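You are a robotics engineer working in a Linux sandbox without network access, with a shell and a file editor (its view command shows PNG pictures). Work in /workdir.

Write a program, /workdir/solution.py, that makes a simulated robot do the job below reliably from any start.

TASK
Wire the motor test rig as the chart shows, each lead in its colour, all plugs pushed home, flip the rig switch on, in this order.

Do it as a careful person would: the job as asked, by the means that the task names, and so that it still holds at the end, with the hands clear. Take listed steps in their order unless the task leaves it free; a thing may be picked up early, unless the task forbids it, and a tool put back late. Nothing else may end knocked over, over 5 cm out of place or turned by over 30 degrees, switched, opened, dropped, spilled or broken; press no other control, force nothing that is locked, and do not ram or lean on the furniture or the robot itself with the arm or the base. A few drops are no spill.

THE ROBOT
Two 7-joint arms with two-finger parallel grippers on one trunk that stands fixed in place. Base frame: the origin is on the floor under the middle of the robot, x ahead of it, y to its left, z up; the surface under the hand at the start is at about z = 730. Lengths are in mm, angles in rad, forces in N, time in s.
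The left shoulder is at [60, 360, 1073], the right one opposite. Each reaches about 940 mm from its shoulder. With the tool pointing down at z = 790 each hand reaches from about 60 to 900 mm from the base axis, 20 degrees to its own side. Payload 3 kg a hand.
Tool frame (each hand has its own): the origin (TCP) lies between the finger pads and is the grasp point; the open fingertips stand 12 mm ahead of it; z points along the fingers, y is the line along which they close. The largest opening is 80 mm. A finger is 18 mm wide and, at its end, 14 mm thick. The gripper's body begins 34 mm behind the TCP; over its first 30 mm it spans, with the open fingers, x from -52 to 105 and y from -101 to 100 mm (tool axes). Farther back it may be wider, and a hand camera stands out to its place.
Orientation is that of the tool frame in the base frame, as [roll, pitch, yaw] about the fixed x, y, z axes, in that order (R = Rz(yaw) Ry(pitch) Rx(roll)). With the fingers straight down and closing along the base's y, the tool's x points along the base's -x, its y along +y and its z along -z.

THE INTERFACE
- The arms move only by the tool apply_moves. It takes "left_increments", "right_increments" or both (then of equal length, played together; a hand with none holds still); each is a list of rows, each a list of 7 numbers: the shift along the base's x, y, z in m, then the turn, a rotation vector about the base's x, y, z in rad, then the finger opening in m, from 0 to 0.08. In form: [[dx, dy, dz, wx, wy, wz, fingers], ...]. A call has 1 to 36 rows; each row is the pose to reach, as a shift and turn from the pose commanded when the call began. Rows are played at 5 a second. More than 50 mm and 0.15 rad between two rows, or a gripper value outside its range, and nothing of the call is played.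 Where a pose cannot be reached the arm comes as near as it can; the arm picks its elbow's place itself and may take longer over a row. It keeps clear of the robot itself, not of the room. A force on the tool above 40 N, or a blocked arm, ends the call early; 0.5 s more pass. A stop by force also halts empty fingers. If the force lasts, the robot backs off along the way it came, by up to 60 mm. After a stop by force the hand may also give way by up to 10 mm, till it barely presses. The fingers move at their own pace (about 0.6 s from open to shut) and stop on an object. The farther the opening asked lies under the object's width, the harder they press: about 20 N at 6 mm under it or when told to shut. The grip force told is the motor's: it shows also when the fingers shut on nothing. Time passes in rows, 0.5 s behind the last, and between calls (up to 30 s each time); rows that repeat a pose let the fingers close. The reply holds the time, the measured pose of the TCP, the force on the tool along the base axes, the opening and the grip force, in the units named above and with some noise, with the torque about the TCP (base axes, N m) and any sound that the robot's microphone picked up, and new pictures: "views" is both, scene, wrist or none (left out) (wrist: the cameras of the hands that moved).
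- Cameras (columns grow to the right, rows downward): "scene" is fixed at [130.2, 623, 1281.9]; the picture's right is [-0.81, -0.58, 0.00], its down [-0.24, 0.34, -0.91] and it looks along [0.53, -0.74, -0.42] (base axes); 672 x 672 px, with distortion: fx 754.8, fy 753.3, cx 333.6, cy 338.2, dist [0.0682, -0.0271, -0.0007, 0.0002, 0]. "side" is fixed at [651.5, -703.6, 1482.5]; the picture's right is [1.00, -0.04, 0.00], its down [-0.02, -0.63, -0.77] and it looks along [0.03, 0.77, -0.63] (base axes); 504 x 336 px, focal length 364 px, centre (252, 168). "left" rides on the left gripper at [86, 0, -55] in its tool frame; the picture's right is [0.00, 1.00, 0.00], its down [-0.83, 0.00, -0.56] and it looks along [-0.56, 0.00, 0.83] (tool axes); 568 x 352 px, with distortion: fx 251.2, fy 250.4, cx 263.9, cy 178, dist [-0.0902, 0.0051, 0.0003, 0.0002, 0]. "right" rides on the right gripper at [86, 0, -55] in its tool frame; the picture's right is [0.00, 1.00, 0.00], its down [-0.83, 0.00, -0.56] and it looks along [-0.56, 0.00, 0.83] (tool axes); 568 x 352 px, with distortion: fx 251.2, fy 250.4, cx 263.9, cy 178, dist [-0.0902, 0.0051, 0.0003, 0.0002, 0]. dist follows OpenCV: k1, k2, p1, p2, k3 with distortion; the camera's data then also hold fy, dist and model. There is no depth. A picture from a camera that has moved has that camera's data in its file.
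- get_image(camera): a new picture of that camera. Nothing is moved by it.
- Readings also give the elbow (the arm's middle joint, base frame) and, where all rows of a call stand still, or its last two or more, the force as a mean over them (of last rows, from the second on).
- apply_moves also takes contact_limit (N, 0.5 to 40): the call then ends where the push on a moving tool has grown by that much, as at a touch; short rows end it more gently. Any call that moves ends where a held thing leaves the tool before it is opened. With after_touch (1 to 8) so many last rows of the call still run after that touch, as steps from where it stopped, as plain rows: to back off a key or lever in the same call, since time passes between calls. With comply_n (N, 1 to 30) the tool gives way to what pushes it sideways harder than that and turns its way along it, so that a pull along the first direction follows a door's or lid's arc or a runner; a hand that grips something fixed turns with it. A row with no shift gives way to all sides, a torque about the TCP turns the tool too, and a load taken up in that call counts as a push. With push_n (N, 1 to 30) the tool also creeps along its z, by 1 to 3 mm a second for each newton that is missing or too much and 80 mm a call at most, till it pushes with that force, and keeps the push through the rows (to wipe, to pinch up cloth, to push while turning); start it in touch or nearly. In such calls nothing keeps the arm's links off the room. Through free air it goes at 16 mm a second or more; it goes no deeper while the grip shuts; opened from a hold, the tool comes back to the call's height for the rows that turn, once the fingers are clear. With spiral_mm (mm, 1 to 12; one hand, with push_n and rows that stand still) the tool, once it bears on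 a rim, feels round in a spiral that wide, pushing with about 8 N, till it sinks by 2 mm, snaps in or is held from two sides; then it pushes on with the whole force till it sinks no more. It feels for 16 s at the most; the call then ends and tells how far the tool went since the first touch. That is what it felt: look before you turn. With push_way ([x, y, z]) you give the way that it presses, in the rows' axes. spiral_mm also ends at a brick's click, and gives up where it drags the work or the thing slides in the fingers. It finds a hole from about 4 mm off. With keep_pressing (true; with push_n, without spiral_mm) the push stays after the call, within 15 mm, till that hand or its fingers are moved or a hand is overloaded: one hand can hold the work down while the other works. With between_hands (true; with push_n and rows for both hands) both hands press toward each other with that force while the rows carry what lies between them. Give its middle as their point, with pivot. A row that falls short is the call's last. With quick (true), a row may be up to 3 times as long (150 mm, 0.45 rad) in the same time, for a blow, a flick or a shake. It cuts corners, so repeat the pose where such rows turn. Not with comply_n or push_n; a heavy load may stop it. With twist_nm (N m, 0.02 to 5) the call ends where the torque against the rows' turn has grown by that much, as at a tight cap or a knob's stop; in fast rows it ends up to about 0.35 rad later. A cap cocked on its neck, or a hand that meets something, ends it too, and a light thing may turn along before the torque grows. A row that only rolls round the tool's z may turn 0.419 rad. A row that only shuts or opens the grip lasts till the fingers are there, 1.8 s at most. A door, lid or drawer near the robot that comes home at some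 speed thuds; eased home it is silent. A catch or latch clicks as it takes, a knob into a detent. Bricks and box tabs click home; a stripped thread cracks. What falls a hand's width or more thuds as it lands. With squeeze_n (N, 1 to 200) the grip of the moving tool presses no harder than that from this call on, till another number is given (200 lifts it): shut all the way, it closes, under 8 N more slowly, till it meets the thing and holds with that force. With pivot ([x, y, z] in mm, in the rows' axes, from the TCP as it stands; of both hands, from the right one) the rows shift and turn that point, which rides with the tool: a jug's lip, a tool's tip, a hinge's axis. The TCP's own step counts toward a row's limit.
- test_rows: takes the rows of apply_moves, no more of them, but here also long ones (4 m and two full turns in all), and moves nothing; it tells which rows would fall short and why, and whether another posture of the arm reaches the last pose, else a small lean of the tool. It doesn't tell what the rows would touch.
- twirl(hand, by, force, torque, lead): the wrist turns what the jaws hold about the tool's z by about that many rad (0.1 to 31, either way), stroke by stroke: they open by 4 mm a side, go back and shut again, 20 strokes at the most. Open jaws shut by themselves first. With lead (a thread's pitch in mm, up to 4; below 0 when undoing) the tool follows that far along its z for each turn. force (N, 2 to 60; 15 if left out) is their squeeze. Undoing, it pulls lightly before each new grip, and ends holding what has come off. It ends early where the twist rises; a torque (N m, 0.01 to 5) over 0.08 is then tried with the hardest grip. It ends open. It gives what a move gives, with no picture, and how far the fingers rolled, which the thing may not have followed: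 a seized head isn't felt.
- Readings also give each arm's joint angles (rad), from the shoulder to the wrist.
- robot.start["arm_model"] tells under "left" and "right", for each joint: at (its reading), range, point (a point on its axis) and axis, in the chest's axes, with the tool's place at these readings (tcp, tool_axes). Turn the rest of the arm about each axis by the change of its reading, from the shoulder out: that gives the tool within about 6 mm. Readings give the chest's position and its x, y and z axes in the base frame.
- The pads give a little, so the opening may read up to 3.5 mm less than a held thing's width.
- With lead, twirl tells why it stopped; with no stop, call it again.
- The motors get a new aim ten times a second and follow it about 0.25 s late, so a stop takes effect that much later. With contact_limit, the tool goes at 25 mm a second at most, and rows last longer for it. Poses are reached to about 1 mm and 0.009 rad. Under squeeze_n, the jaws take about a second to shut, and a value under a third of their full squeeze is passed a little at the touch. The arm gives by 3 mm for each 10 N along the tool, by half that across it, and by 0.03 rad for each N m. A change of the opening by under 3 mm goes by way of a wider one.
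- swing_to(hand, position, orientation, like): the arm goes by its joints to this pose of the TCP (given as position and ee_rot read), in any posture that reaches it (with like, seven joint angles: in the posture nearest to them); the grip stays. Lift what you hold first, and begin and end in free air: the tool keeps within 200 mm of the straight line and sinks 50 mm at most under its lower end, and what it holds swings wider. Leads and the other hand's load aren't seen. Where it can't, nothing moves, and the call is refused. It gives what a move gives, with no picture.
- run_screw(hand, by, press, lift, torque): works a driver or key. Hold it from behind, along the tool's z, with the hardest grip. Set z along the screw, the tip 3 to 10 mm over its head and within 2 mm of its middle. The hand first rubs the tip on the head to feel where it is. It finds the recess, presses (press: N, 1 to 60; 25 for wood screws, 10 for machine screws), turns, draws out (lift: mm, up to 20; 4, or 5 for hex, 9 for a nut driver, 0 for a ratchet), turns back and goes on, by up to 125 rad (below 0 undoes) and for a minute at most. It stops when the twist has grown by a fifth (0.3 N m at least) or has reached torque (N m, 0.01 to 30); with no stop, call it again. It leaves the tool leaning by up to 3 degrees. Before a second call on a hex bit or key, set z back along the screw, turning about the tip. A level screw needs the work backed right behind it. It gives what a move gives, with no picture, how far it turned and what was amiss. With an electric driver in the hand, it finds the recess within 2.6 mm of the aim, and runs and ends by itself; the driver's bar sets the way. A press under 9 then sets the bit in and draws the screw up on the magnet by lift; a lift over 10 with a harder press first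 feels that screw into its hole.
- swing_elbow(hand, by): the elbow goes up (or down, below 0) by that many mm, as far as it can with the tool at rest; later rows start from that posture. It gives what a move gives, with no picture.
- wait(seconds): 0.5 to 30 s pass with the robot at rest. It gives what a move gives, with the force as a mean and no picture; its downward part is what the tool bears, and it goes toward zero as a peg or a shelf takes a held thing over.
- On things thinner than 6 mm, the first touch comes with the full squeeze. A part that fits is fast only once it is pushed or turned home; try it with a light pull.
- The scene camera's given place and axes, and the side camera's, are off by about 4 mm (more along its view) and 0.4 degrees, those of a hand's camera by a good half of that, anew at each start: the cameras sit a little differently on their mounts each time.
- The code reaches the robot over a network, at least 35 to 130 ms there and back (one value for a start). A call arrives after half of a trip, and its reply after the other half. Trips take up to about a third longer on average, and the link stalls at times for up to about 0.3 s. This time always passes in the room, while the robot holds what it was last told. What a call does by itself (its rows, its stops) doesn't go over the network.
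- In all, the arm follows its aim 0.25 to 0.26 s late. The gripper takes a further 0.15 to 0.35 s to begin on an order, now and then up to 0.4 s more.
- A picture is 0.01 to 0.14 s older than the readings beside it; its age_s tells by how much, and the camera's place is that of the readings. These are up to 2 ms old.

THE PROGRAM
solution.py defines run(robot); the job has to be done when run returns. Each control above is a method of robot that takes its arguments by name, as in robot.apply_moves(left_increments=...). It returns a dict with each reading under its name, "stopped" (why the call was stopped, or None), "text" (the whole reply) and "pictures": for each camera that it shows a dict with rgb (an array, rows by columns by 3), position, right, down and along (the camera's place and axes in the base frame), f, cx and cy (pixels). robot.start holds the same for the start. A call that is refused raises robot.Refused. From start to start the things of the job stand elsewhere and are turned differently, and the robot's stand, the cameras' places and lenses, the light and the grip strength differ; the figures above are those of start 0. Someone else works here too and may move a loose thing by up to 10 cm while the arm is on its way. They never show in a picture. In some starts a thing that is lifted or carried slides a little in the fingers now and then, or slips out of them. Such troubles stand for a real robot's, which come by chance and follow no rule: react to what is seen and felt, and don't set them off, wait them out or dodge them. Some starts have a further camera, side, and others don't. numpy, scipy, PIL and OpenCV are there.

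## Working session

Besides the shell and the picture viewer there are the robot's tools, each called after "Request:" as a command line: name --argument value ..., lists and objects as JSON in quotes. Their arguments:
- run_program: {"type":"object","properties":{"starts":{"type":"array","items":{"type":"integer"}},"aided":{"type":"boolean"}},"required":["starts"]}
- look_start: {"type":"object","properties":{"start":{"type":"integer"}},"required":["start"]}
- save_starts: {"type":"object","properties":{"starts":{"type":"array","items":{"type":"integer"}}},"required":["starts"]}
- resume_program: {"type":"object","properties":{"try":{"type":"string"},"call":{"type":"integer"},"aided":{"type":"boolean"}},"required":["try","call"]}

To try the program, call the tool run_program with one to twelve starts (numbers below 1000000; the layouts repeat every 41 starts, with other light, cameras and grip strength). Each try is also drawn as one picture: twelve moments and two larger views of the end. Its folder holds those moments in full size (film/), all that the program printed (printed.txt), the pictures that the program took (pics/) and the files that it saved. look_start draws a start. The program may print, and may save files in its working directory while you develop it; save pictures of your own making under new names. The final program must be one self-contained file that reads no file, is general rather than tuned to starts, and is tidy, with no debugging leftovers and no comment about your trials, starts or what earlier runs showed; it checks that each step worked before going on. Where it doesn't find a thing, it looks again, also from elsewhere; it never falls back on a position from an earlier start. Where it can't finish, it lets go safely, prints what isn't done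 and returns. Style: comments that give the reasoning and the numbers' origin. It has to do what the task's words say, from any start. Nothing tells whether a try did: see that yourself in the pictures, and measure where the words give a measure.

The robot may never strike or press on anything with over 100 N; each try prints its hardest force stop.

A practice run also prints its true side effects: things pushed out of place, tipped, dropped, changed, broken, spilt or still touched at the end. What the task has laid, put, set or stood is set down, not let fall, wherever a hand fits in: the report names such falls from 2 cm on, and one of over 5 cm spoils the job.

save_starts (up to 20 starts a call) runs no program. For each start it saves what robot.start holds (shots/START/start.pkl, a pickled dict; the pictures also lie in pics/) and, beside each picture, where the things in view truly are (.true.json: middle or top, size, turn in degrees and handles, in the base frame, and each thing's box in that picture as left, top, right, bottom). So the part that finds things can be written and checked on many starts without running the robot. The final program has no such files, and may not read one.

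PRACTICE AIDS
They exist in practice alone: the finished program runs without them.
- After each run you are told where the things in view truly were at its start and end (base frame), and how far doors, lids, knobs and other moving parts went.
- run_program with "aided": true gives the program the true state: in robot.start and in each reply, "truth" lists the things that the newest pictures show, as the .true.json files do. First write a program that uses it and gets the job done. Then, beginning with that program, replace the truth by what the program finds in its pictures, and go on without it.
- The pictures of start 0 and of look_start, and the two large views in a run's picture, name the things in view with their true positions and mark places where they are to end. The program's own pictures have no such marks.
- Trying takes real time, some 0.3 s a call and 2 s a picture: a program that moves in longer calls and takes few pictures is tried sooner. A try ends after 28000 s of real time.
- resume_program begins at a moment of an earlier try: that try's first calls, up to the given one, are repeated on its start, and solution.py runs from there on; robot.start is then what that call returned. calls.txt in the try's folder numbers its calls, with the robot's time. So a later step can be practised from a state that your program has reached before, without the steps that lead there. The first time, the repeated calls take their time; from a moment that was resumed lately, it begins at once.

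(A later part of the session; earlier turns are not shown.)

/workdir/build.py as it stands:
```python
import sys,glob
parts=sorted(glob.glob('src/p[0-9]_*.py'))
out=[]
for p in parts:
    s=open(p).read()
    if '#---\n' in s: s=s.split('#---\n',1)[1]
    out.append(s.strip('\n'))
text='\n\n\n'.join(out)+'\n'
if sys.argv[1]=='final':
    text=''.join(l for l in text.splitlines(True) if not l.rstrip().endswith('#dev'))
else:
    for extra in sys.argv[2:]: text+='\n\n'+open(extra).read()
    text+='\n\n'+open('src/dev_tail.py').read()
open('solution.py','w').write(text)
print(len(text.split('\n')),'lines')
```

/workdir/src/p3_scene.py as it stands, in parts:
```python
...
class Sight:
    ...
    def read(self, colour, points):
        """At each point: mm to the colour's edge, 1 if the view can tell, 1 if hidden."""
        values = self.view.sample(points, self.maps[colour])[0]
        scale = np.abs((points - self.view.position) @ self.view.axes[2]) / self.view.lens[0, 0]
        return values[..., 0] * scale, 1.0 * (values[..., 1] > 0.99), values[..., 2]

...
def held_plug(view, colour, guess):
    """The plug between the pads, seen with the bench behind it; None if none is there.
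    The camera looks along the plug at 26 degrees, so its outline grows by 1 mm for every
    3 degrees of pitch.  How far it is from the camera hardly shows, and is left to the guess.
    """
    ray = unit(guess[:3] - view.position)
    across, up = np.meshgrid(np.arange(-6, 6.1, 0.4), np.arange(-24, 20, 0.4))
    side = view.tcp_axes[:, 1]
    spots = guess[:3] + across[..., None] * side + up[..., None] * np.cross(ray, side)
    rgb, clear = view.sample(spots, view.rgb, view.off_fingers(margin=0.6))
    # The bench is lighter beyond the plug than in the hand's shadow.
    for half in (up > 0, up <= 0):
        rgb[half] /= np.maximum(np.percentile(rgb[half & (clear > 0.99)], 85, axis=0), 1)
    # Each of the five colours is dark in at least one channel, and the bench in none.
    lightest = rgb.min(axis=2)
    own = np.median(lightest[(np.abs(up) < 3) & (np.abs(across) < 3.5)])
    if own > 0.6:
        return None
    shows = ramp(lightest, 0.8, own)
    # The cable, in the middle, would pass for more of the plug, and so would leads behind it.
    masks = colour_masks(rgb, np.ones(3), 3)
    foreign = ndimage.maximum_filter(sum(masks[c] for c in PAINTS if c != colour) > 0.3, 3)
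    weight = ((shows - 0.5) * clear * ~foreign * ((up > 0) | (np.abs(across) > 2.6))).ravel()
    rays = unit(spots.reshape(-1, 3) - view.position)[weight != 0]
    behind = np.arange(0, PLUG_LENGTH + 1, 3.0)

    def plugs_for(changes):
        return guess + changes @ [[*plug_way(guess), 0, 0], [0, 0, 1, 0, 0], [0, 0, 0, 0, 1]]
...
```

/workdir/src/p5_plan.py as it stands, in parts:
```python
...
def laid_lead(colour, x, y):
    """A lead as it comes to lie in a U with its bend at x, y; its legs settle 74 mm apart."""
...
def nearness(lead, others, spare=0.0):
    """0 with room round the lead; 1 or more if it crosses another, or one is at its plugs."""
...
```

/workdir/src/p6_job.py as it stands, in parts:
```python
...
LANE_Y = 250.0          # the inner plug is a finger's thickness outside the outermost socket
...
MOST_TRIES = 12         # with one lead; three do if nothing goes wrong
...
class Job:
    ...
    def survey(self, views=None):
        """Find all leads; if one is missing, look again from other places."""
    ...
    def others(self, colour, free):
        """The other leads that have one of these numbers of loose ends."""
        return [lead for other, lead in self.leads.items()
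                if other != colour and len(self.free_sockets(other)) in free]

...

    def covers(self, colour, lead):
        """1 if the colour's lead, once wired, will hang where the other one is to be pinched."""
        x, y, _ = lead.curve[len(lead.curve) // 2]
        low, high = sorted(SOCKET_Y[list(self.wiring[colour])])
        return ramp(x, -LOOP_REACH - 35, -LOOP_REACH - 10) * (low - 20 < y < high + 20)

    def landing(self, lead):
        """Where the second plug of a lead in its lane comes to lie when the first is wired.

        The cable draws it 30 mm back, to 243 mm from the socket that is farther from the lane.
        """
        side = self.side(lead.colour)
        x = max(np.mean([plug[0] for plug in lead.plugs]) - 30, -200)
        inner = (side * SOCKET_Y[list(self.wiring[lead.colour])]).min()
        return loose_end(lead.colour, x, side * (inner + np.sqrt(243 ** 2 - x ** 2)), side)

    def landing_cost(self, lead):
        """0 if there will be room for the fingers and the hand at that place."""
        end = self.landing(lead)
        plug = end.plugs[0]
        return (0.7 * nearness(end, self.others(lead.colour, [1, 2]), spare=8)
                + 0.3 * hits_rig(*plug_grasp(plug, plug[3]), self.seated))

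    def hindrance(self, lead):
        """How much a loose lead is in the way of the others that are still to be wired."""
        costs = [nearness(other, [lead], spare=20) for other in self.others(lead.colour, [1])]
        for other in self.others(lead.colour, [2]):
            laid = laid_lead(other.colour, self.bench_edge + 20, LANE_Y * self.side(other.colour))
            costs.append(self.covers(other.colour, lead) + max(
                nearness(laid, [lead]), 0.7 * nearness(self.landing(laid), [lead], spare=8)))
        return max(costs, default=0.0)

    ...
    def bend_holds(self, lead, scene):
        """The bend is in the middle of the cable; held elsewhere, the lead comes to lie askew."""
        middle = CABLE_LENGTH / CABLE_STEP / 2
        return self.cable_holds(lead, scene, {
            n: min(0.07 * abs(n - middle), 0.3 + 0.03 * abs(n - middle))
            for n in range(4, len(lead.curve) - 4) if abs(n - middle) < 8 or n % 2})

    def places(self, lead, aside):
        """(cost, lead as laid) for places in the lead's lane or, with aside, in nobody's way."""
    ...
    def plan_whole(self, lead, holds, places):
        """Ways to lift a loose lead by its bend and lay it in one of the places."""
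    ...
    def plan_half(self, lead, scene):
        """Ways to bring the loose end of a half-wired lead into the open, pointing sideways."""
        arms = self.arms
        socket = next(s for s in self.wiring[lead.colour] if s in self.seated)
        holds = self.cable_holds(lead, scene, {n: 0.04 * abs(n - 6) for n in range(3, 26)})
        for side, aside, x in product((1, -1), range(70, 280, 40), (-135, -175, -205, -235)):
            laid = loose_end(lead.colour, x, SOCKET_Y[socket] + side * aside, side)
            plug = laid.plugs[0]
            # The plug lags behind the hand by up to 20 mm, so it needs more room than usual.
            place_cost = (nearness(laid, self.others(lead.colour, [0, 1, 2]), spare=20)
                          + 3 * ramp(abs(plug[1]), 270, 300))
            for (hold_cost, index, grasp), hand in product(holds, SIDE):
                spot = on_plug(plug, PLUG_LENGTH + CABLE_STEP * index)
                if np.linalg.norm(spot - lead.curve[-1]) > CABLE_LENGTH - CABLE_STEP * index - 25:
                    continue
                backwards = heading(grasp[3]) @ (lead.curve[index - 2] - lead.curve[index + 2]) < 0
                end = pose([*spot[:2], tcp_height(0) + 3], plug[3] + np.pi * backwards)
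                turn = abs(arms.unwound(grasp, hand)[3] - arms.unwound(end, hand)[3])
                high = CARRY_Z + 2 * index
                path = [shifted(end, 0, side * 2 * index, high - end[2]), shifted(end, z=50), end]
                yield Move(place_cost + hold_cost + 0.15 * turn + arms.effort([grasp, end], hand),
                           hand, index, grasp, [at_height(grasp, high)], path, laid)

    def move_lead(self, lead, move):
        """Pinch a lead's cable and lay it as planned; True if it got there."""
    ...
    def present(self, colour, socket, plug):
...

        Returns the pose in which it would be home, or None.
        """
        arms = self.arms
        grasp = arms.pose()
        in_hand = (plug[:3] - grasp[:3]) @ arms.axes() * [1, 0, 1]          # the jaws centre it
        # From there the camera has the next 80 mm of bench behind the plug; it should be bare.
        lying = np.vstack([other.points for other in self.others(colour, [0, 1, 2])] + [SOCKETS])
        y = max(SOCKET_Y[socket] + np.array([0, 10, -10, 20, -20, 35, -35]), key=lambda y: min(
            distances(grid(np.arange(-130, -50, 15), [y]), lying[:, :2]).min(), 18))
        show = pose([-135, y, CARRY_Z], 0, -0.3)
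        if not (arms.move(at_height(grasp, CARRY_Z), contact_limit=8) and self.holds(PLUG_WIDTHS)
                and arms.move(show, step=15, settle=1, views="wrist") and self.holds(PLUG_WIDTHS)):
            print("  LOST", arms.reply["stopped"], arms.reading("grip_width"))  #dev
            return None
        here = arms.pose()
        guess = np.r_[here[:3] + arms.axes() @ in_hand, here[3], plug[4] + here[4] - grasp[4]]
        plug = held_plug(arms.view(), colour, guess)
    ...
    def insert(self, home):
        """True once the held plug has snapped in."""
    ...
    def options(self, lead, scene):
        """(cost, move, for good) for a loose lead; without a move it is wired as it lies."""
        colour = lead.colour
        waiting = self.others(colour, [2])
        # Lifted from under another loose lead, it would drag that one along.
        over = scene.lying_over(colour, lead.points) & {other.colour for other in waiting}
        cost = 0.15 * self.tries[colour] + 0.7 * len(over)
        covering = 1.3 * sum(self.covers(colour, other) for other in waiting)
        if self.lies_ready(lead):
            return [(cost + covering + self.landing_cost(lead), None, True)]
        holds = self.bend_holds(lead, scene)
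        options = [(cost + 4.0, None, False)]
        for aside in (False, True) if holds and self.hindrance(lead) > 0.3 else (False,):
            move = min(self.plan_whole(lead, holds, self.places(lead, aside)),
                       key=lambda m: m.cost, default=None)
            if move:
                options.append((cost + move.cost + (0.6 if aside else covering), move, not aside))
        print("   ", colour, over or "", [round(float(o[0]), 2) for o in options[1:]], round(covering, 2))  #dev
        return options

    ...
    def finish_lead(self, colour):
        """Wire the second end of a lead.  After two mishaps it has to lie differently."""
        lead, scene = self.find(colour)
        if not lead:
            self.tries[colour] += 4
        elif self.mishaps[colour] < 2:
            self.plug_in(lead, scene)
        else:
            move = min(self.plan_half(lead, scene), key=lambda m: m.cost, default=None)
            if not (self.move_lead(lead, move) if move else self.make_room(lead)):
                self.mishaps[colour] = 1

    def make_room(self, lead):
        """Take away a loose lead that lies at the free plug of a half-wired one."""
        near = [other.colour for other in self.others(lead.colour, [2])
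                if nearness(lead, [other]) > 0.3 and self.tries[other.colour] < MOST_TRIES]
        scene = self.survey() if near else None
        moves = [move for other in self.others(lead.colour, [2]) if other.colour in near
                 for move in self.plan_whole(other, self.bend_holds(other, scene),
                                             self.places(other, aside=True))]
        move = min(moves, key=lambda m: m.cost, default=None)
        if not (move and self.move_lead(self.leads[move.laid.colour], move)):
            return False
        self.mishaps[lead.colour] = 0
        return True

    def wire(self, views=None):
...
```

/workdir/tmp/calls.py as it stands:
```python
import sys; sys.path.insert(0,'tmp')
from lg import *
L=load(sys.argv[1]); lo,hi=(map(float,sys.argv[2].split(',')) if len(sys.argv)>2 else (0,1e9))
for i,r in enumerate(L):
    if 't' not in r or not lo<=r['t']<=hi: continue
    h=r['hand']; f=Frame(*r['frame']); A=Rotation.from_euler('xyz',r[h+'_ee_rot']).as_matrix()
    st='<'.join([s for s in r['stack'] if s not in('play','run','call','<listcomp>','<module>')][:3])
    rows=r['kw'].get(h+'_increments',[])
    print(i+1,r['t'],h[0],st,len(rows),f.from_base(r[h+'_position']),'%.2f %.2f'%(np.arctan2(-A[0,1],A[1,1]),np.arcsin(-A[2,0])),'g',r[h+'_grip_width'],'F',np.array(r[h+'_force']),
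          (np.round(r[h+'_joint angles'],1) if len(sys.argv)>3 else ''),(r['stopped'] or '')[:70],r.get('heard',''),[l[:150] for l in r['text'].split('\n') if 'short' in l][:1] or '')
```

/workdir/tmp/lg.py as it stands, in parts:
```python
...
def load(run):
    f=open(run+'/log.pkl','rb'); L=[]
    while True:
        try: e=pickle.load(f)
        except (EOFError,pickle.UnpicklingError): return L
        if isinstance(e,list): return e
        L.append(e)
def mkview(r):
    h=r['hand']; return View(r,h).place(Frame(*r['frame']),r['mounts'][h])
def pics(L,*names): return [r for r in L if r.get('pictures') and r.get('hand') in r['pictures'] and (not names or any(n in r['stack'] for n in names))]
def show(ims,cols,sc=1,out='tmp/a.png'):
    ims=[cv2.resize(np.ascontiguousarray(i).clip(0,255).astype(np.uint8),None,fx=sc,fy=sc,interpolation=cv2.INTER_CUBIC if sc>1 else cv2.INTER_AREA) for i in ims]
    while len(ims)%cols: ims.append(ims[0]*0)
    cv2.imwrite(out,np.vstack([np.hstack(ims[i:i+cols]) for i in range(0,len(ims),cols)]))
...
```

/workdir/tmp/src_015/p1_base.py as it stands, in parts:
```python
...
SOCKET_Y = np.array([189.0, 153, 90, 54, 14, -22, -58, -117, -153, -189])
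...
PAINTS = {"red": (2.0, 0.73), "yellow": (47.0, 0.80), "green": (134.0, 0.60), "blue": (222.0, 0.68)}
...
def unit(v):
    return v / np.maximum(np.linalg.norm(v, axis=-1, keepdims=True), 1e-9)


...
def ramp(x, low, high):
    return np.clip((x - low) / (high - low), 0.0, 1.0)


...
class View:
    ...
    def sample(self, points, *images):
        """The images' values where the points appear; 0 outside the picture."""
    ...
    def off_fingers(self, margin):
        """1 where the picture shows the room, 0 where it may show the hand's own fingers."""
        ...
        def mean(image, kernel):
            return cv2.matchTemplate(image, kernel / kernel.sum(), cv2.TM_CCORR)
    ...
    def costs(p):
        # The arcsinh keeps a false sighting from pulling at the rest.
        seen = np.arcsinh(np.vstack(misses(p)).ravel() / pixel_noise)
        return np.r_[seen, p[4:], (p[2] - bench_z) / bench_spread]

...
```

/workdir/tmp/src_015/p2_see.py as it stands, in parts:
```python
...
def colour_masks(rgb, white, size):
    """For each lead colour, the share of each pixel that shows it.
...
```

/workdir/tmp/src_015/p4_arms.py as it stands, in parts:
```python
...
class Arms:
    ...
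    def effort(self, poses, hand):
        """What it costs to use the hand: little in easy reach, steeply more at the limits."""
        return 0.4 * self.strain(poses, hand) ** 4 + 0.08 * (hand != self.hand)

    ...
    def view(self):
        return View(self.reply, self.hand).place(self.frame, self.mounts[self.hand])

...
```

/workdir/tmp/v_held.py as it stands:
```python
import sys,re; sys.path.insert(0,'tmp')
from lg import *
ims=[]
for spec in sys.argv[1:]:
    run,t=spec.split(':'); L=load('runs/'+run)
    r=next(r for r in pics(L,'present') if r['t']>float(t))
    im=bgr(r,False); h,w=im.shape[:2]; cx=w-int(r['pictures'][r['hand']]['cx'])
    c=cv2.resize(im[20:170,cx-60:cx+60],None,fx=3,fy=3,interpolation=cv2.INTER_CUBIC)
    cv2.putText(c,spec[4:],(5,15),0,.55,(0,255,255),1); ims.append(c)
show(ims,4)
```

View /workdir/tmp/a.png

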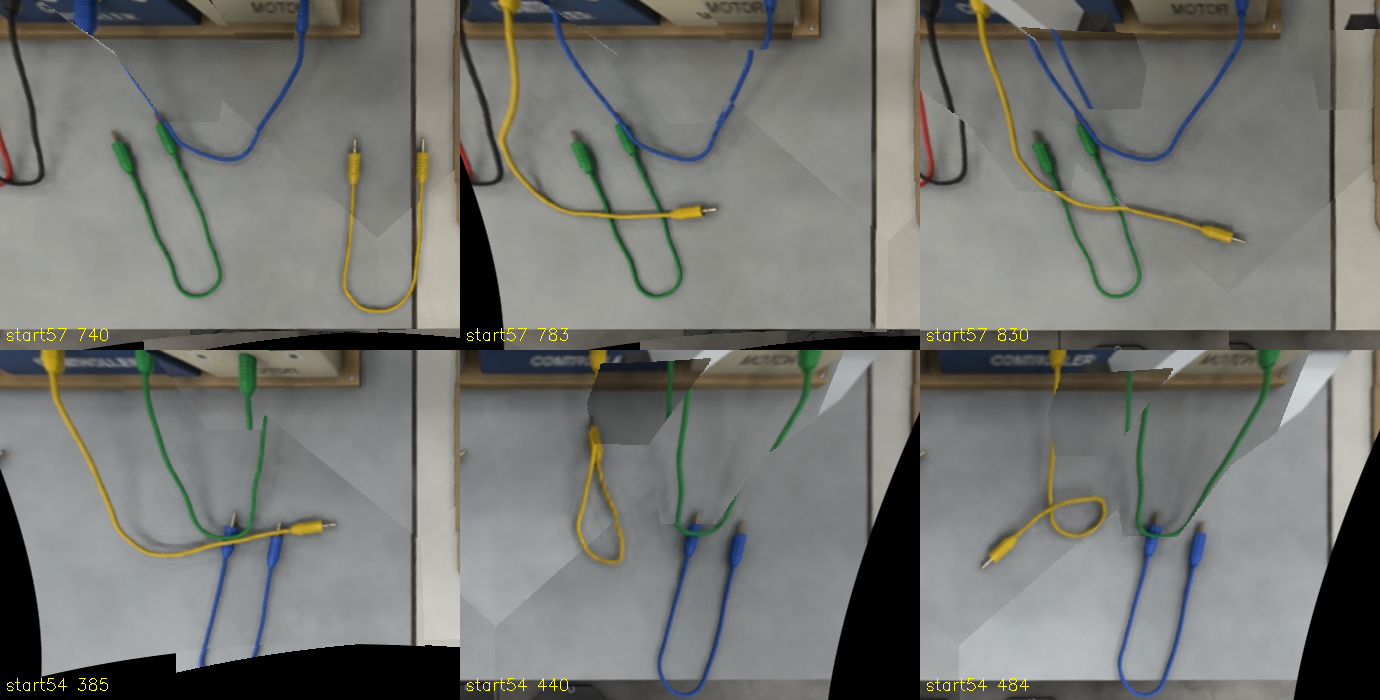

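```bash
cd /workdir && python tmp/calls.py runs/017_start57 752,780 | cut -c1-150; grep -v "held\|take\|  in" runs/017_start54/dev.txt | awk '/wire green 8/{p=1} p{print} /wire yellow 4/{exit}' | cut -c1-150
```

```text
257 752.5 r move<trim<take 2 [-136.1 -224.4   26. ] -0.03 0.16 g 19.2 F [-0.9 -0.6  0.9]    
258 753.7 r move<take<plug_in 3 [-137.1 -223.8   17.7] -0.04 0.17 g 19.2 F [0.3 0.2 0.4]    
259 755.3 r move<take<plug_in 5 [-136.8 -224.6   14.2] -0.04 0.17 g 19.2 F [-0.7  1.2  0. ]    
260 756.9 r hold<take<plug_in 3 [-136.8 -224.6   14.1] -0.04 0.17 g 10.0 F [ 0.3  0.1 -0.3]    
261 760.6 r move<present<plug_in 2 [-137.5 -224.4   88. ] -0.04 0.17 g 10.0 F [ 0.5 -0.5 -0.6]    
262 765.0 r move<present<plug_in 19 [-134.9   33.5   92.8] 0.00 -0.30 g 10.0 F [ 0.4 -0.1  0.3]    
263 766.7 r move<insert<plug_in 4 [-49.7  12.7  78.9] -0.00 0.12 g 10.0 F [-0.9  0.2  0.1]    
264 768.2 r move<insert<plug_in 1 [-34.   14.4  62.2] -0.00 0.11 g 10.0 F [ 0.3  0.1 -0.4]    
265 773.4 r hold<push_home<insert 10 [-13.3  14.3  61.9] -0.00 0.09 g 10.0 F [-0.6 -0.4  0.9]  stopped in row 10 (right hand): it sank and bears again
266 775.0 r hold<let_go<leave_socket 3 [-13.3  14.3  61.9] -0.00 0.09 g 18.0 F [0.9 0.4 0.4]    
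267 777.0 r move<leave_socket<plug_in 1 [-16.3  14.1  95.7] -0.00 0.10 g 18.0 F [-0.2  0.3  0. ]    
268 779.4 r move<rise<travel 2 [-16.   15.1 141. ] -0.00 0.09 g 18.0 F [-0.7 -0.6  0. ]    
203.6 wire green 8 right 0.31 0.0 -0.15
  note red ([0.1, 0.11, 0.85], [[-34.4, 238.9, 6.2, 0.2], [-55.7, 273.2, 5.5, 1.1]], [-170.0, 168.0, 2.0])
  note black ([0.19, 0.2, 0.9], [[-54.5, 192.0, 5.5, -0.3], [-84.5, 145.8, 5.5, -1.0]], [-173.0, 279.0, 3.0])
  note yellow ([0.13, 0.16, 0.83], [[-65.5, -121.5, 5.5, -0.6], [-39.7, -83.5, 5.5, -0.6]], [-182.0, -15.0, 1.0])
  note blue ([0.08, 0.14, 0.86], [[-166.9, -145.3, 5.5, -0.2], [-157.0, -100.6, 5.5, -0.2]], [-314.0, -89.0, 2.0])
  note green ([0.15, 0.15, 1.18], [], [-158.0, -103.0, 12.0])
    red {'black'} [3.29, 2.03] 0.0
    black {'red'} [5.8, 1.81] 1.2
    yellow  [0.88, 1.0] 0.0
    blue  [1.23, 1.49] 0.56
269.0 move yellow right 0.88 31 [-178.7  -11.    12.7    0.8    0. ] 3 [-240.  -250.    14.7    1.6    0. ]
  note yellow ([0.12, 0.13, 0.76], [[-85.9, -298.9, 5.5, -0.2], [-93.8, -208.8, 5.5, 0.0]], [-240.0, -257.0, 3.0])
344.1 wire yellow 4 right 0.22 0.0 0
```

```bash
cd /workdir && for s in 55 60; do grep -B4 "NOT IN" runs/017_start$s/dev.txt | cut -c1-150; done; grep -B3 -A1 jam runs/017_start58/dev.txt | cut -c1-150; python tmp/v_held.py $(for s in 55 60; do grep -B3 "NOT IN" runs/017_start$s/dev.txt | grep wire | awk -v s=$s '{print "017_start" s ":" $1}'; done) $(grep -B3 jam runs/017_start58/dev.txt | grep wire | awk '{print "017_start58:" $1}')
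```

```text
  note yellow ([0.12, 0.15, 0.96], [[-163.0, -177.2, 6.8, -1.5]], [-166.0, -11.0, 3.0])
1014.0 wire yellow 7 right 0.42 0.0 0.15
  take [-0.6 -0.3 -0.4 -0.  -0. ] 10.3
  held [-134.37, -127.213, 80.692, 0.005, -0.468] [-3.35 -0.02  0.    0.    0.3 ]
  NOT IN None [-134.34 -127.19   88.81    0.     -0.3 ] None
  note yellow ([0.14, 0.15, 0.81], [[-157.0, -208.5, 6.0, -1.5]], [-151.0, -34.0, 5.0])
610.0 wire yellow 7 right 0.68 0.0 -0.15
  take [-0.2 -1.1 -0.3 -0.  -0. ] 10.4
  held [-135.546, -125.098, 80.605, -0.006, -0.462] [-7.55  0.05  3.57  0.    0.49]
  NOT IN None [-1.3436e+02 -1.2514e+02  8.9380e+01 -1.0000e-02 -3.0000e-01] None
  note yellow ([0.14, 0.15, 0.82], [[-157.3, -205.7, 6.0, -1.4]], [-158.0, -39.0, 5.0])
658.3 wire yellow 7 right 0.63 0.0 -0.15
  take [ 0.4 -0.2 -0.8 -0.  -0. ] 10.2
  held [-133.731, -127.004, 82.679, -0.004, -0.488] [-5.8   0.02  0.83  0.    0.48]
  NOT IN None [-133.66 -127.03   91.08   -0.     -0.3 ] None
469.8 wire green 6 right 0.16 0.0 0
  take [-0.2 -0.2 -0.3 -0.  -0. ] 10.3
  held [-134.099, -38.015, 81.201, 0.004, -0.46] [-0.5  -0.   -0.13  0.    0.  ]
  jam [-5.51 -0.01 -1.64 -0.01 -0.04]
  in [ 0.8 -0.5  0.9  0.  -0.1] 0.18
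```

View /workdir/tmp/a.png

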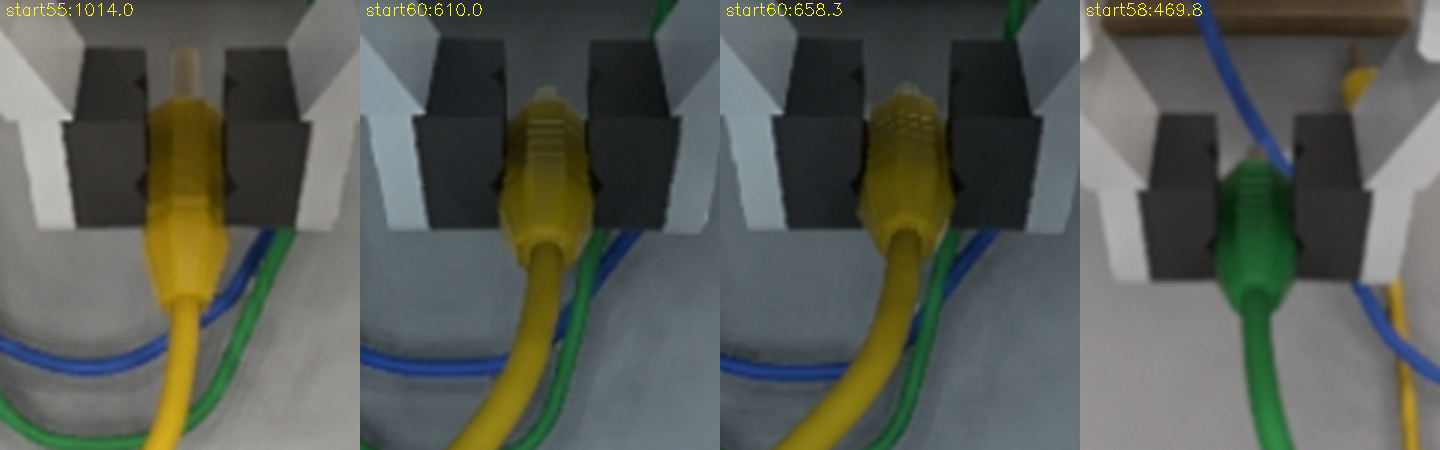

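```bash
cd /workdir && cat > tmp/d_held.py <<'E'
import sys,re; sys.path.insert(0,'tmp')
from lg import *
from p3_scene import *
ims=[]
for spec in sys.argv[1:]:
    run,t=spec.split(':'); L=load('runs/'+run); r=next(r for r in pics(L,'present') if r['t']>float(t))
    T=open(f'runs/{run}/dev.txt').read(); T=T[T.index(t+' wire'):]; colour=T.split()[2]; l=next(l for l in T.split('\n') if l.startswith('  held'))
    guess=np.array(eval(l[l.index('['):l.index(']')+1])); view=mkview(r)
    ray = unit(guess[:3] - view.position)
    across, up = np.meshgrid(np.arange(-6, 6.1, 0.4), np.arange(-24, 20, 0.4))
    side = view.tcp_axes[:, 1]
    spots = guess[:3] + across[..., None] * side + up[..., None] * np.cross(ray, side)
    rgb, clear = view.sample(spots, view.rgb, view.off_fingers(margin=0.6)); raw=rgb.copy()
    for half in (up > 0, up <= 0):
        w=np.percentile(rgb[half & (clear > 0.99)], 85, axis=0); print(w,end=' '); rgb[half] /= np.maximum(w, 1)
    lightest = rgb.min(axis=2); own = np.median(lightest[(np.abs(up) < 3) & (np.abs(across) < 3.5)])
    masks = colour_masks(rgb, np.ones(3), 3); print(own, (held_plug(view,colour,guess)-guess).round(2).tolist())
    g=lambda a: np.dstack([a]*3)*255
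    ims+=[i[::-1] for i in (raw[...,::-1]*1.5,rgb[...,::-1]*200,g(ramp(lightest,.8,own))*clear[...,None],g(sum(masks[c] for c in PAINTS if c!=colour)))]
show(ims,len(ims),3.5)
E
python tmp/d_held.py 017_start60:610.0 017_start60:658.3 017_start55:1014.0
```

```text
[68.3 65.9 65. ] [101.9  94.2  73. ] 0.23204228 [-7.55, 0.05, 3.57, 0.0, 0.49]
[66.6 62.6 60.3] [92.6 87.5 67.7] 0.1537696 [-5.8, 0.02, 0.83, 0.0, 0.48]
[95.7 88.  81.8] [168.7 135.3  98.2] 0.07373622 [-3.35, -0.02, 0.0, 0.0, 0.3]
```

View /workdir/tmp/a.png

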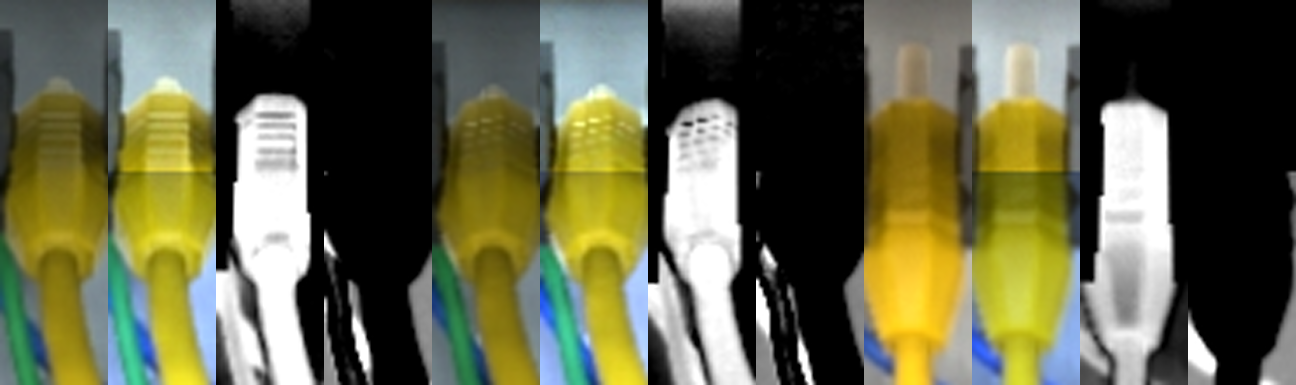

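```bash
cd /workdir && python - <<'E'
def sub(path, old, new):
    s=open(path).read(); assert s.count(old)==1,(path,old,s.count(old)); open(path,'w').write(s.replace(old,new))
P3,P5,P6='src/p3_scene.py','src/p5_plan.py','src/p6_job.py'
sub(P3,'''    # The bench is lighter beyond the plug than in the hand's shadow.
    for half in (up > 0, up <= 0):
        rgb[half] /= np.maximum(np.percentile(rgb[half & (clear > 0.99)], 85, axis=0), 1)
    # Each of the five colours is dark in at least one channel, and the bench in none.
    lightest = rgb.min(axis=2)
    own = np.median(lightest[(np.abs(up) < 3) & (np.abs(across) < 3.5)])
    if own > 0.6:
        return None
    shows = ramp(lightest, 0.8, own)
''','''    # Each of the five colours is dark in at least one channel, and the bench in none.  It is
    # taken as white in two halves, since the hand's shadow lies on one of them.
    for half in (up > 0, up <= 0):
        pixels = rgb[half & (clear > 0.99)]
        bench = pixels[pixels.min(axis=1) >= np.percentile(pixels.min(axis=1), 70)]
        rgb[half] /= np.maximum(np.median(bench, axis=0), 1)
    darkest = rgb.min(axis=2)
    own = np.median(darkest[(np.abs(up) < 3) & (np.abs(across) < 3.5)])
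    if own > 0.6:
        return None
    shows = ramp(darkest, 0.8, own)
''')
sub(P6,'''        The cable draws it 30 mm back, to 243 mm from the socket that is farther from the lane.
        """
        side = self.side(lead.colour)
        x = max(np.mean([plug[0] for plug in lead.plugs]) - 30, -200)
''','''        The cable draws it back, by 30 mm from the lane's usual place and by more from nearer
        the rig, until it is 243 mm from the socket that is farther from the lane.
        """
        side = self.side(lead.colour)
        x = max(0.6 * np.mean([plug[0] for plug in lead.plugs]) - 82, -200)
''')
sub(P6,"nearness(end, self.others(lead.colour, [1, 2]), spare=8)","nearness(end, self.others(lead.colour, [1, 2]), spare=12)")
sub(P6,'''            laid = laid_lead(other.colour, self.bench_edge + 20, LANE_Y * self.side(other.colour))
            costs.append(self.covers(other.colour, lead) + max(
                nearness(laid, [lead]), 0.7 * nearness(self.landing(laid), [lead], spare=8)))
''','''            laid = self.in_lane(other.colour)
            costs.append(self.covers(other.colour, lead) + max(
                nearness(laid, [lead]), 0.7 * nearness(self.landing(laid), [lead], spare=12)))
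''')
sub(P6,'''    def covers(self, colour, lead):''','''    def in_lane(self, colour):
        return laid_lead(colour, self.bench_edge + 20, LANE_Y * self.side(colour))

    def covers(self, colour, lead):''')
sub(P6,'''        covering = 1.3 * sum(self.covers(colour, other) for other in waiting)
''','''        covering = sum(1.3 * self.covers(colour, other)
                       + 0.2 * self.covers(colour, self.landing(self.in_lane(other.colour)))
                       for other in waiting)
''')
sub(P6,'''        y = max(SOCKET_Y[socket] + np.array([0, 10, -10, 20, -20, 35, -35]), key=lambda y: min(
''','''        # Far beyond the socket, the hand would drag the other plug out of the lane.
        nearby = SOCKET_Y[socket] + self.side(colour) * np.array([0, 10, 20, -10, 35])
        y = max(nearby, key=lambda y: min(
''')
sub(P6,'''            move = min(self.plan_half(lead, scene), key=lambda m: m.cost, default=None)
            if not (self.move_lead(lead, move) if move else self.make_room(lead)):
                self.mishaps[colour] = 1

    def make_room(self, lead):
        """Take away a loose lead that lies at the free plug of a half-wired one."""
        near = [other.colour for other in self.others(lead.colour, [2])
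                if nearness(lead, [other]) > 0.3 and self.tries[other.colour] < MOST_TRIES]
        scene = self.survey() if near else None
        moves = [move for other in self.others(lead.colour, [2]) if other.colour in near
                 for move in self.plan_whole(other, self.bend_holds(other, scene),
                                             self.places(other, aside=True))]
        move = min(moves, key=lambda m: m.cost, default=None)
        if not (move and self.move_lead(self.leads[move.laid.colour], move)):
            return False
        self.mishaps[lead.colour] = 0
        return True
''','''            move = min(self.plan_half(lead, scene), key=lambda m: m.cost, default=None)
            near = [other.colour for other in self.others(colour, [2])
                    if nearness(lead, [other]) > 0.3]
            # Rather than an awkward move of this lead, a loose one makes room for it.
            if near and not (move and move.cost < 0.7 + 0.2 * self.tries[colour]):
                lead, move = self.plan_aside(near)
            self.mishaps[colour] = 0 if move and self.move_lead(lead, move) else 1

    def plan_aside(self, colours):
        """(lead, move) for the easiest way to get one of these loose leads out of the way."""
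        scene = self.survey()
        leads = [self.leads[colour] for colour in colours if colour in self.leads]
        plans = [(lead, move) for lead in leads for move in self.plan_whole(
            lead, self.bend_holds(lead, scene), self.places(lead, aside=True))]
        return min(plans, key=lambda plan: plan[1].cost, default=(None, None))
''')
sub(P6,"place_cost + hold_cost + 0.15 * turn + arms.effort([grasp, end], hand),","place_cost + hold_cost + (0.1 + 0.01 * index) * turn + arms.effort([grasp, end], hand),")
E
python tmp/t_held2.py 015 017; python tmp/t_held.py runs/013_start* | grep -o "err [-0-9.]*" | awk '{s+=$2;q+=$2*$2;n++; if($2>m)m=$2; if($2<l)l=$2} END{print n,s/n,sqrt(q/n),l,m}'
```

```text
015_start41 blu 0.00 blu -0.01 yel 0.08 yel 0.00 gre 0.16>0.18(-3.8,0.3) gre 0.00 gre 0.00 red 0.01 red 0.00 bla 0.03>0.00(-0.7,-0.2) bla 0.03>0.01(-0.5,-0.1)
015_start42 blu 0.04 blu -0.06 gre 0.10 gre -0.03 yel 0.03 yel -0.04 bla 0.04 bla 0.03 red 0.01 red 0.00
015_start43 blu 0.00 blu 0.04 red 0.03>0.01(-0.5,0.3) red -0.01 gre 0.03 gre 0.01 yel 0.04 yel -0.01 bla 0.05 bla 0.01>0.03(0.2,-0.3)
015_start44 red 0.03 red -0.08 gre 0.01 gre -0.09 bla 0.10 bla 0.01 yel 0.03 blu -0.09 blu 0.15 blu -0.01
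015_start45 blu 0.05 blu 0.03 yel 0.10 yel 0.03>0.01(-1.0,-0.0) red -0.01 red 0.01 gre 0.21>0.04(-1.0,-0.1) gre 0.11>0.04(-1.0,-0.1) gre 0.03 bla 0.01 bla -0.01
015_start46 red 0.03 red 0.03 bla 0.05 bla -0.03 yel -0.01 yel -0.07 blu -0.04 blu -0.06 gre 0.00 gre -0.06
015_start47 red 0.04 red 0.05 blu 0.00 blu 0.00 gre 0.05 gre 0.14>0.12(-0.3,0.2) gre 0.04 bla 0.10 bla 0.03 yel 0.03 yel 0.01 yel 0.03
015_start48 red 0.03 red -0.03 bla 0.03 bla 0.00 blu 0.04 blu 0.00 gre 0.01 gre 0.00 yel 0.03 yel 0.09
015_start50 red 0.04 red 0.01 bla 0.01 bla 0.00 blu 0.00 blu 0.05 gre 0.01 gre 0.00 yel -0.01 yel -0.03
015_start51 red 0.04 red 0.06 bla 0.05 bla 0.05 blu -0.04 blu -0.04 gre -0.01>-0.03(-0.2,-0.1) gre 0.12>0.05(0.3,0.0) yel -0.04 yel 0.00
015_start52 gre -0.03 gre -0.01 red 0.04 red 0.03 bla 0.03 bla 0.05 blu 0.00 blu -0.03 yel 0.03 yel 0.08>0.06(-1.1,0.1)
017_start53 blu 0.03 blu 0.01 gre 0.00 gre -0.01 yel 0.05 yel 0.01>-0.01(-0.3,-0.0) red 0.00 red -0.08 bla 0.05 bla 0.03
017_start54 gre 0.03>0.00(-0.5,-0.1) gre 0.01 yel 0.03 yel -0.19 blu 0.01 blu -0.04 red 0.01 red 0.01 bla 0.04 bla 0.04
017_start55 red 0.03 red -0.01 blu 0.00 blu -0.03 bla 0.01 bla 0.03 gre 0.01 gre 0.01 yel 0.00 yel 0.30 yel 0.00
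017_start56 red 0.03 red 0.00 bla 0.04 bla 0.01 blu 0.06 blu 0.01 gre 0.03 gre 0.01 yel 0.03 yel -0.05
017_start57 red 0.01 red 0.03 bla 0.03 bla 0.03 blu 0.01 blu 0.08 yel 0.08 yel 0.01 gre 0.01 gre 0.01
017_start58 red 0.06 red -0.01 blu -0.01 blu 0.01 gre 0.00 gre 0.01 yel -0.04 yel -0.01 bla 0.24 bla -0.03
017_start59 red 0.06 red 0.01 blu -0.01 blu -0.06 yel -0.01 yel 0.08>-0.03(-0.7,-0.2) bla 0.04 bla 0.01 gre 0.05 gre 0.01
017_start60 blu -0.01 blu -0.03 gre 0.05 gre 0.01 yel 0.03 yel 0.49>0.06(-0.8,0.2) yel 0.48>0.06(-1.7,-0.1) yel 0.05>0.03(-0.3,-0.4) red 0.00 red -0.06 bla 0.04 bla 0.01
017_start61 blu 0.00 blu 0.00 gre 0.01 gre -0.04 yel 0.00 yel 0.03>0.01(-1.7,0.1) red 0.04 red -0.05 bla 0.04 bla 0.04
017_start62 red 0.05 red 0.01 bla 0.03 bla 0.04 blu 0.03 blu -0.05 gre 0.03 gre -0.03 yel -0.03 yel -0.01
017_start63 gre 0.03 gre 0.01 red 0.03 red 0.03 bla 0.04 bla 0.03 yel 0.00 yel 0.01 blu 0.04 blu 0.00
017_start64 blu 0.01 blu 0.00 gre 0.06 gre 0.03 yel 0.05 yel 0.16 red 0.03 red 0.01 bla 0.04 bla 0.05
81 0.432099 1.21432 -2.7 5.6
```

```bash
cd /workdir && grep -n '.\{101,\}' src/p*.py | grep -v '#dev$' | cut -c1-170; python -m pyflakes --version 2>/dev/null; python build.py final; python - <<'E'
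import ast,re,collections
s=open('solution.py').read(); t=ast.parse(s)
names=collections.Counter(re.findall(r'[A-Za-z_]\w*',s))
for n in ast.walk(t):
    if isinstance(n,(ast.FunctionDef,ast.ClassDef)) and names[n.name]<2: print('unused def',n.name)
    if isinstance(n,ast.Name) and isinstance(n.ctx,ast.Store) and names[n.id]<2: print('unused',n.id,n.lineno)
    if isinstance(n,ast.Attribute) and isinstance(n.ctx,ast.Store) and names[n.attr]<2: print('unused attr',n.attr,n.lineno)
for f in ast.walk(t):
    if isinstance(f,ast.FunctionDef):
        st={n.id for n in ast.walk(f) if isinstance(n,ast.Name) and isinstance(n.ctx,ast.Store)}|{a.arg for a in f.args.args}
        ld={n.id for n in ast.walk(f) if isinstance(n,ast.Name) and isinstance(n.ctx,ast.Load)}
        if st-ld-{'_','self'}: print(f.name,st-ld-{'_','self'})
E
grep -n "self.maps" src/p1_base.py
```

```text
src/p2_see.py:40:    rgb = sum(rgb * clear[..., None] for rgb, clear in samples) / np.maximum(weight, 1e-3)[..., None]
src/p3_scene.py:77:            hidden = (cv2.dilate(sum(shows[c] for c in COLOURS if c != colour), square) > 0) & (own == 0)
src/p3_scene.py:101:        sideways = np.r_[plug_radius(flank), -plug_radius(flank), PLUG_RADIUS * np.cos(rim), 0 * core]
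src/p3_scene.py:161:                for met in [self.gap(other, column) < 0.3] if (met[:, 0] & beneath).any() or met[:, 1:].any()}
src/p3_scene.py:247:        tries = seated_plug(socket) + grid(-gaps, [-0.6, 0, 0.6], [0.0], [0.0], [0.0]).reshape(-1, 5)
src/p3_scene.py:267:        cone = np.array([(0.0, 0.0)] + [(bend, turn) for bend, count in ((0.11, 6), (0.24, 10), (0.42, 12))
src/p3_scene.py:269:        curves, ways, costs = on_plug(plug, PLUG_LENGTH)[None, None], -plug_way(plug)[None], np.zeros(1)
src/p3_scene.py:273:            aside = level * np.cos(cone[:, 1:]) + np.cross(ways[:, None], level) * np.sin(cone[:, 1:])
src/p3_scene.py:274:            ways = (ways[:, None] * np.cos(cone[:, :1]) + aside * np.sin(cone[:, :1])).reshape(-1, 3)
src/p3_scene.py:278:            costs = ((costs[:, None] + 5 * cone[:, 0] ** 2).ravel() + self.cable_misfit(colour, points)
src/p3_scene.py:279:                     + 0.15 * np.tanh((points[:, 2] - CABLE_RADIUS) / 5) + np.maximum(1.5 - points[:, 2], 0))
src/p3_scene.py:291:                best = min(best, (totals.min() / count, curves[totals.argmin()]), key=lambda b: b[0])
src/p4_arms.py:43:        return self.frame.axes.T @ Rotation.from_euler("xyz", self.reading("ee_rot", hand)).as_matrix()
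src/p4_arms.py:90:                 *(self.frame.axes @ Rotation.from_matrix(tool_axes(*goal[3:]) @ axes.T).as_rotvec()),
src/p4_arms.py:97:            count = int(max(np.linalg.norm(change[:3]) / length, np.abs(change[3:]).sum() / turn)) + 1
src/p5_plan.py:21:    tips = pair(patch((-FINGER_HALF_WIDTH, FINGER_HALF_WIDTH, 5), (inner, inner + FINGER_THICKNESS, 4),
src/p5_plan.py:37:    blocks = RIG_BLOCKS + tuple((-45, 0, SOCKET_Y[k] - 6, SOCKET_Y[k] + 6, SOCKET_Z + 6) for k in seated)
src/p5_plan.py:45:    between = placed(grid([-9, -3, 3, 9], np.linspace(-0.4, 0.4, 5) * opening, [FINGER_TIP]).reshape(-1, 3), goal)
src/p5_plan.py:54:        gaps = np.split(scene.gap(other, np.r_[fingers, jaws, body]), np.cumsum([len(fingers), len(jaws)]))
src/p5_plan.py:57:    return np.interp(nearest, [-2, 0.3, 1.5, 4, 9], [2, 1, 0.5, 0.15, 0]) + 0.6 * np.tanh(pressed / 10)
src/p6_job.py:54:                    # The sockets are to appear just below the fingers, as central as can be reached.
src/p6_job.py:296:            cost += self.hindrance(laid) if aside else self.landing_cost(laid) + 0.006 * abs(y - lane)
src/p6_job.py:340:                yield Move(place_cost + hold_cost + (0.1 + 0.01 * index) * turn + arms.effort([grasp, end], hand),
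src/p6_job.py:387:                           self.order_cost(lead, number, socket, sockets), hand, plug, askew, socket)
src/p6_job.py:617:        """Slide the knob with the shut fingers' side.  It moves at 3 N; at 6 N it is at its stop."""
1687 lines
unused def run
unused def on_plane
plug_in {'order', 'cost'}
123:        self.maps = None
```

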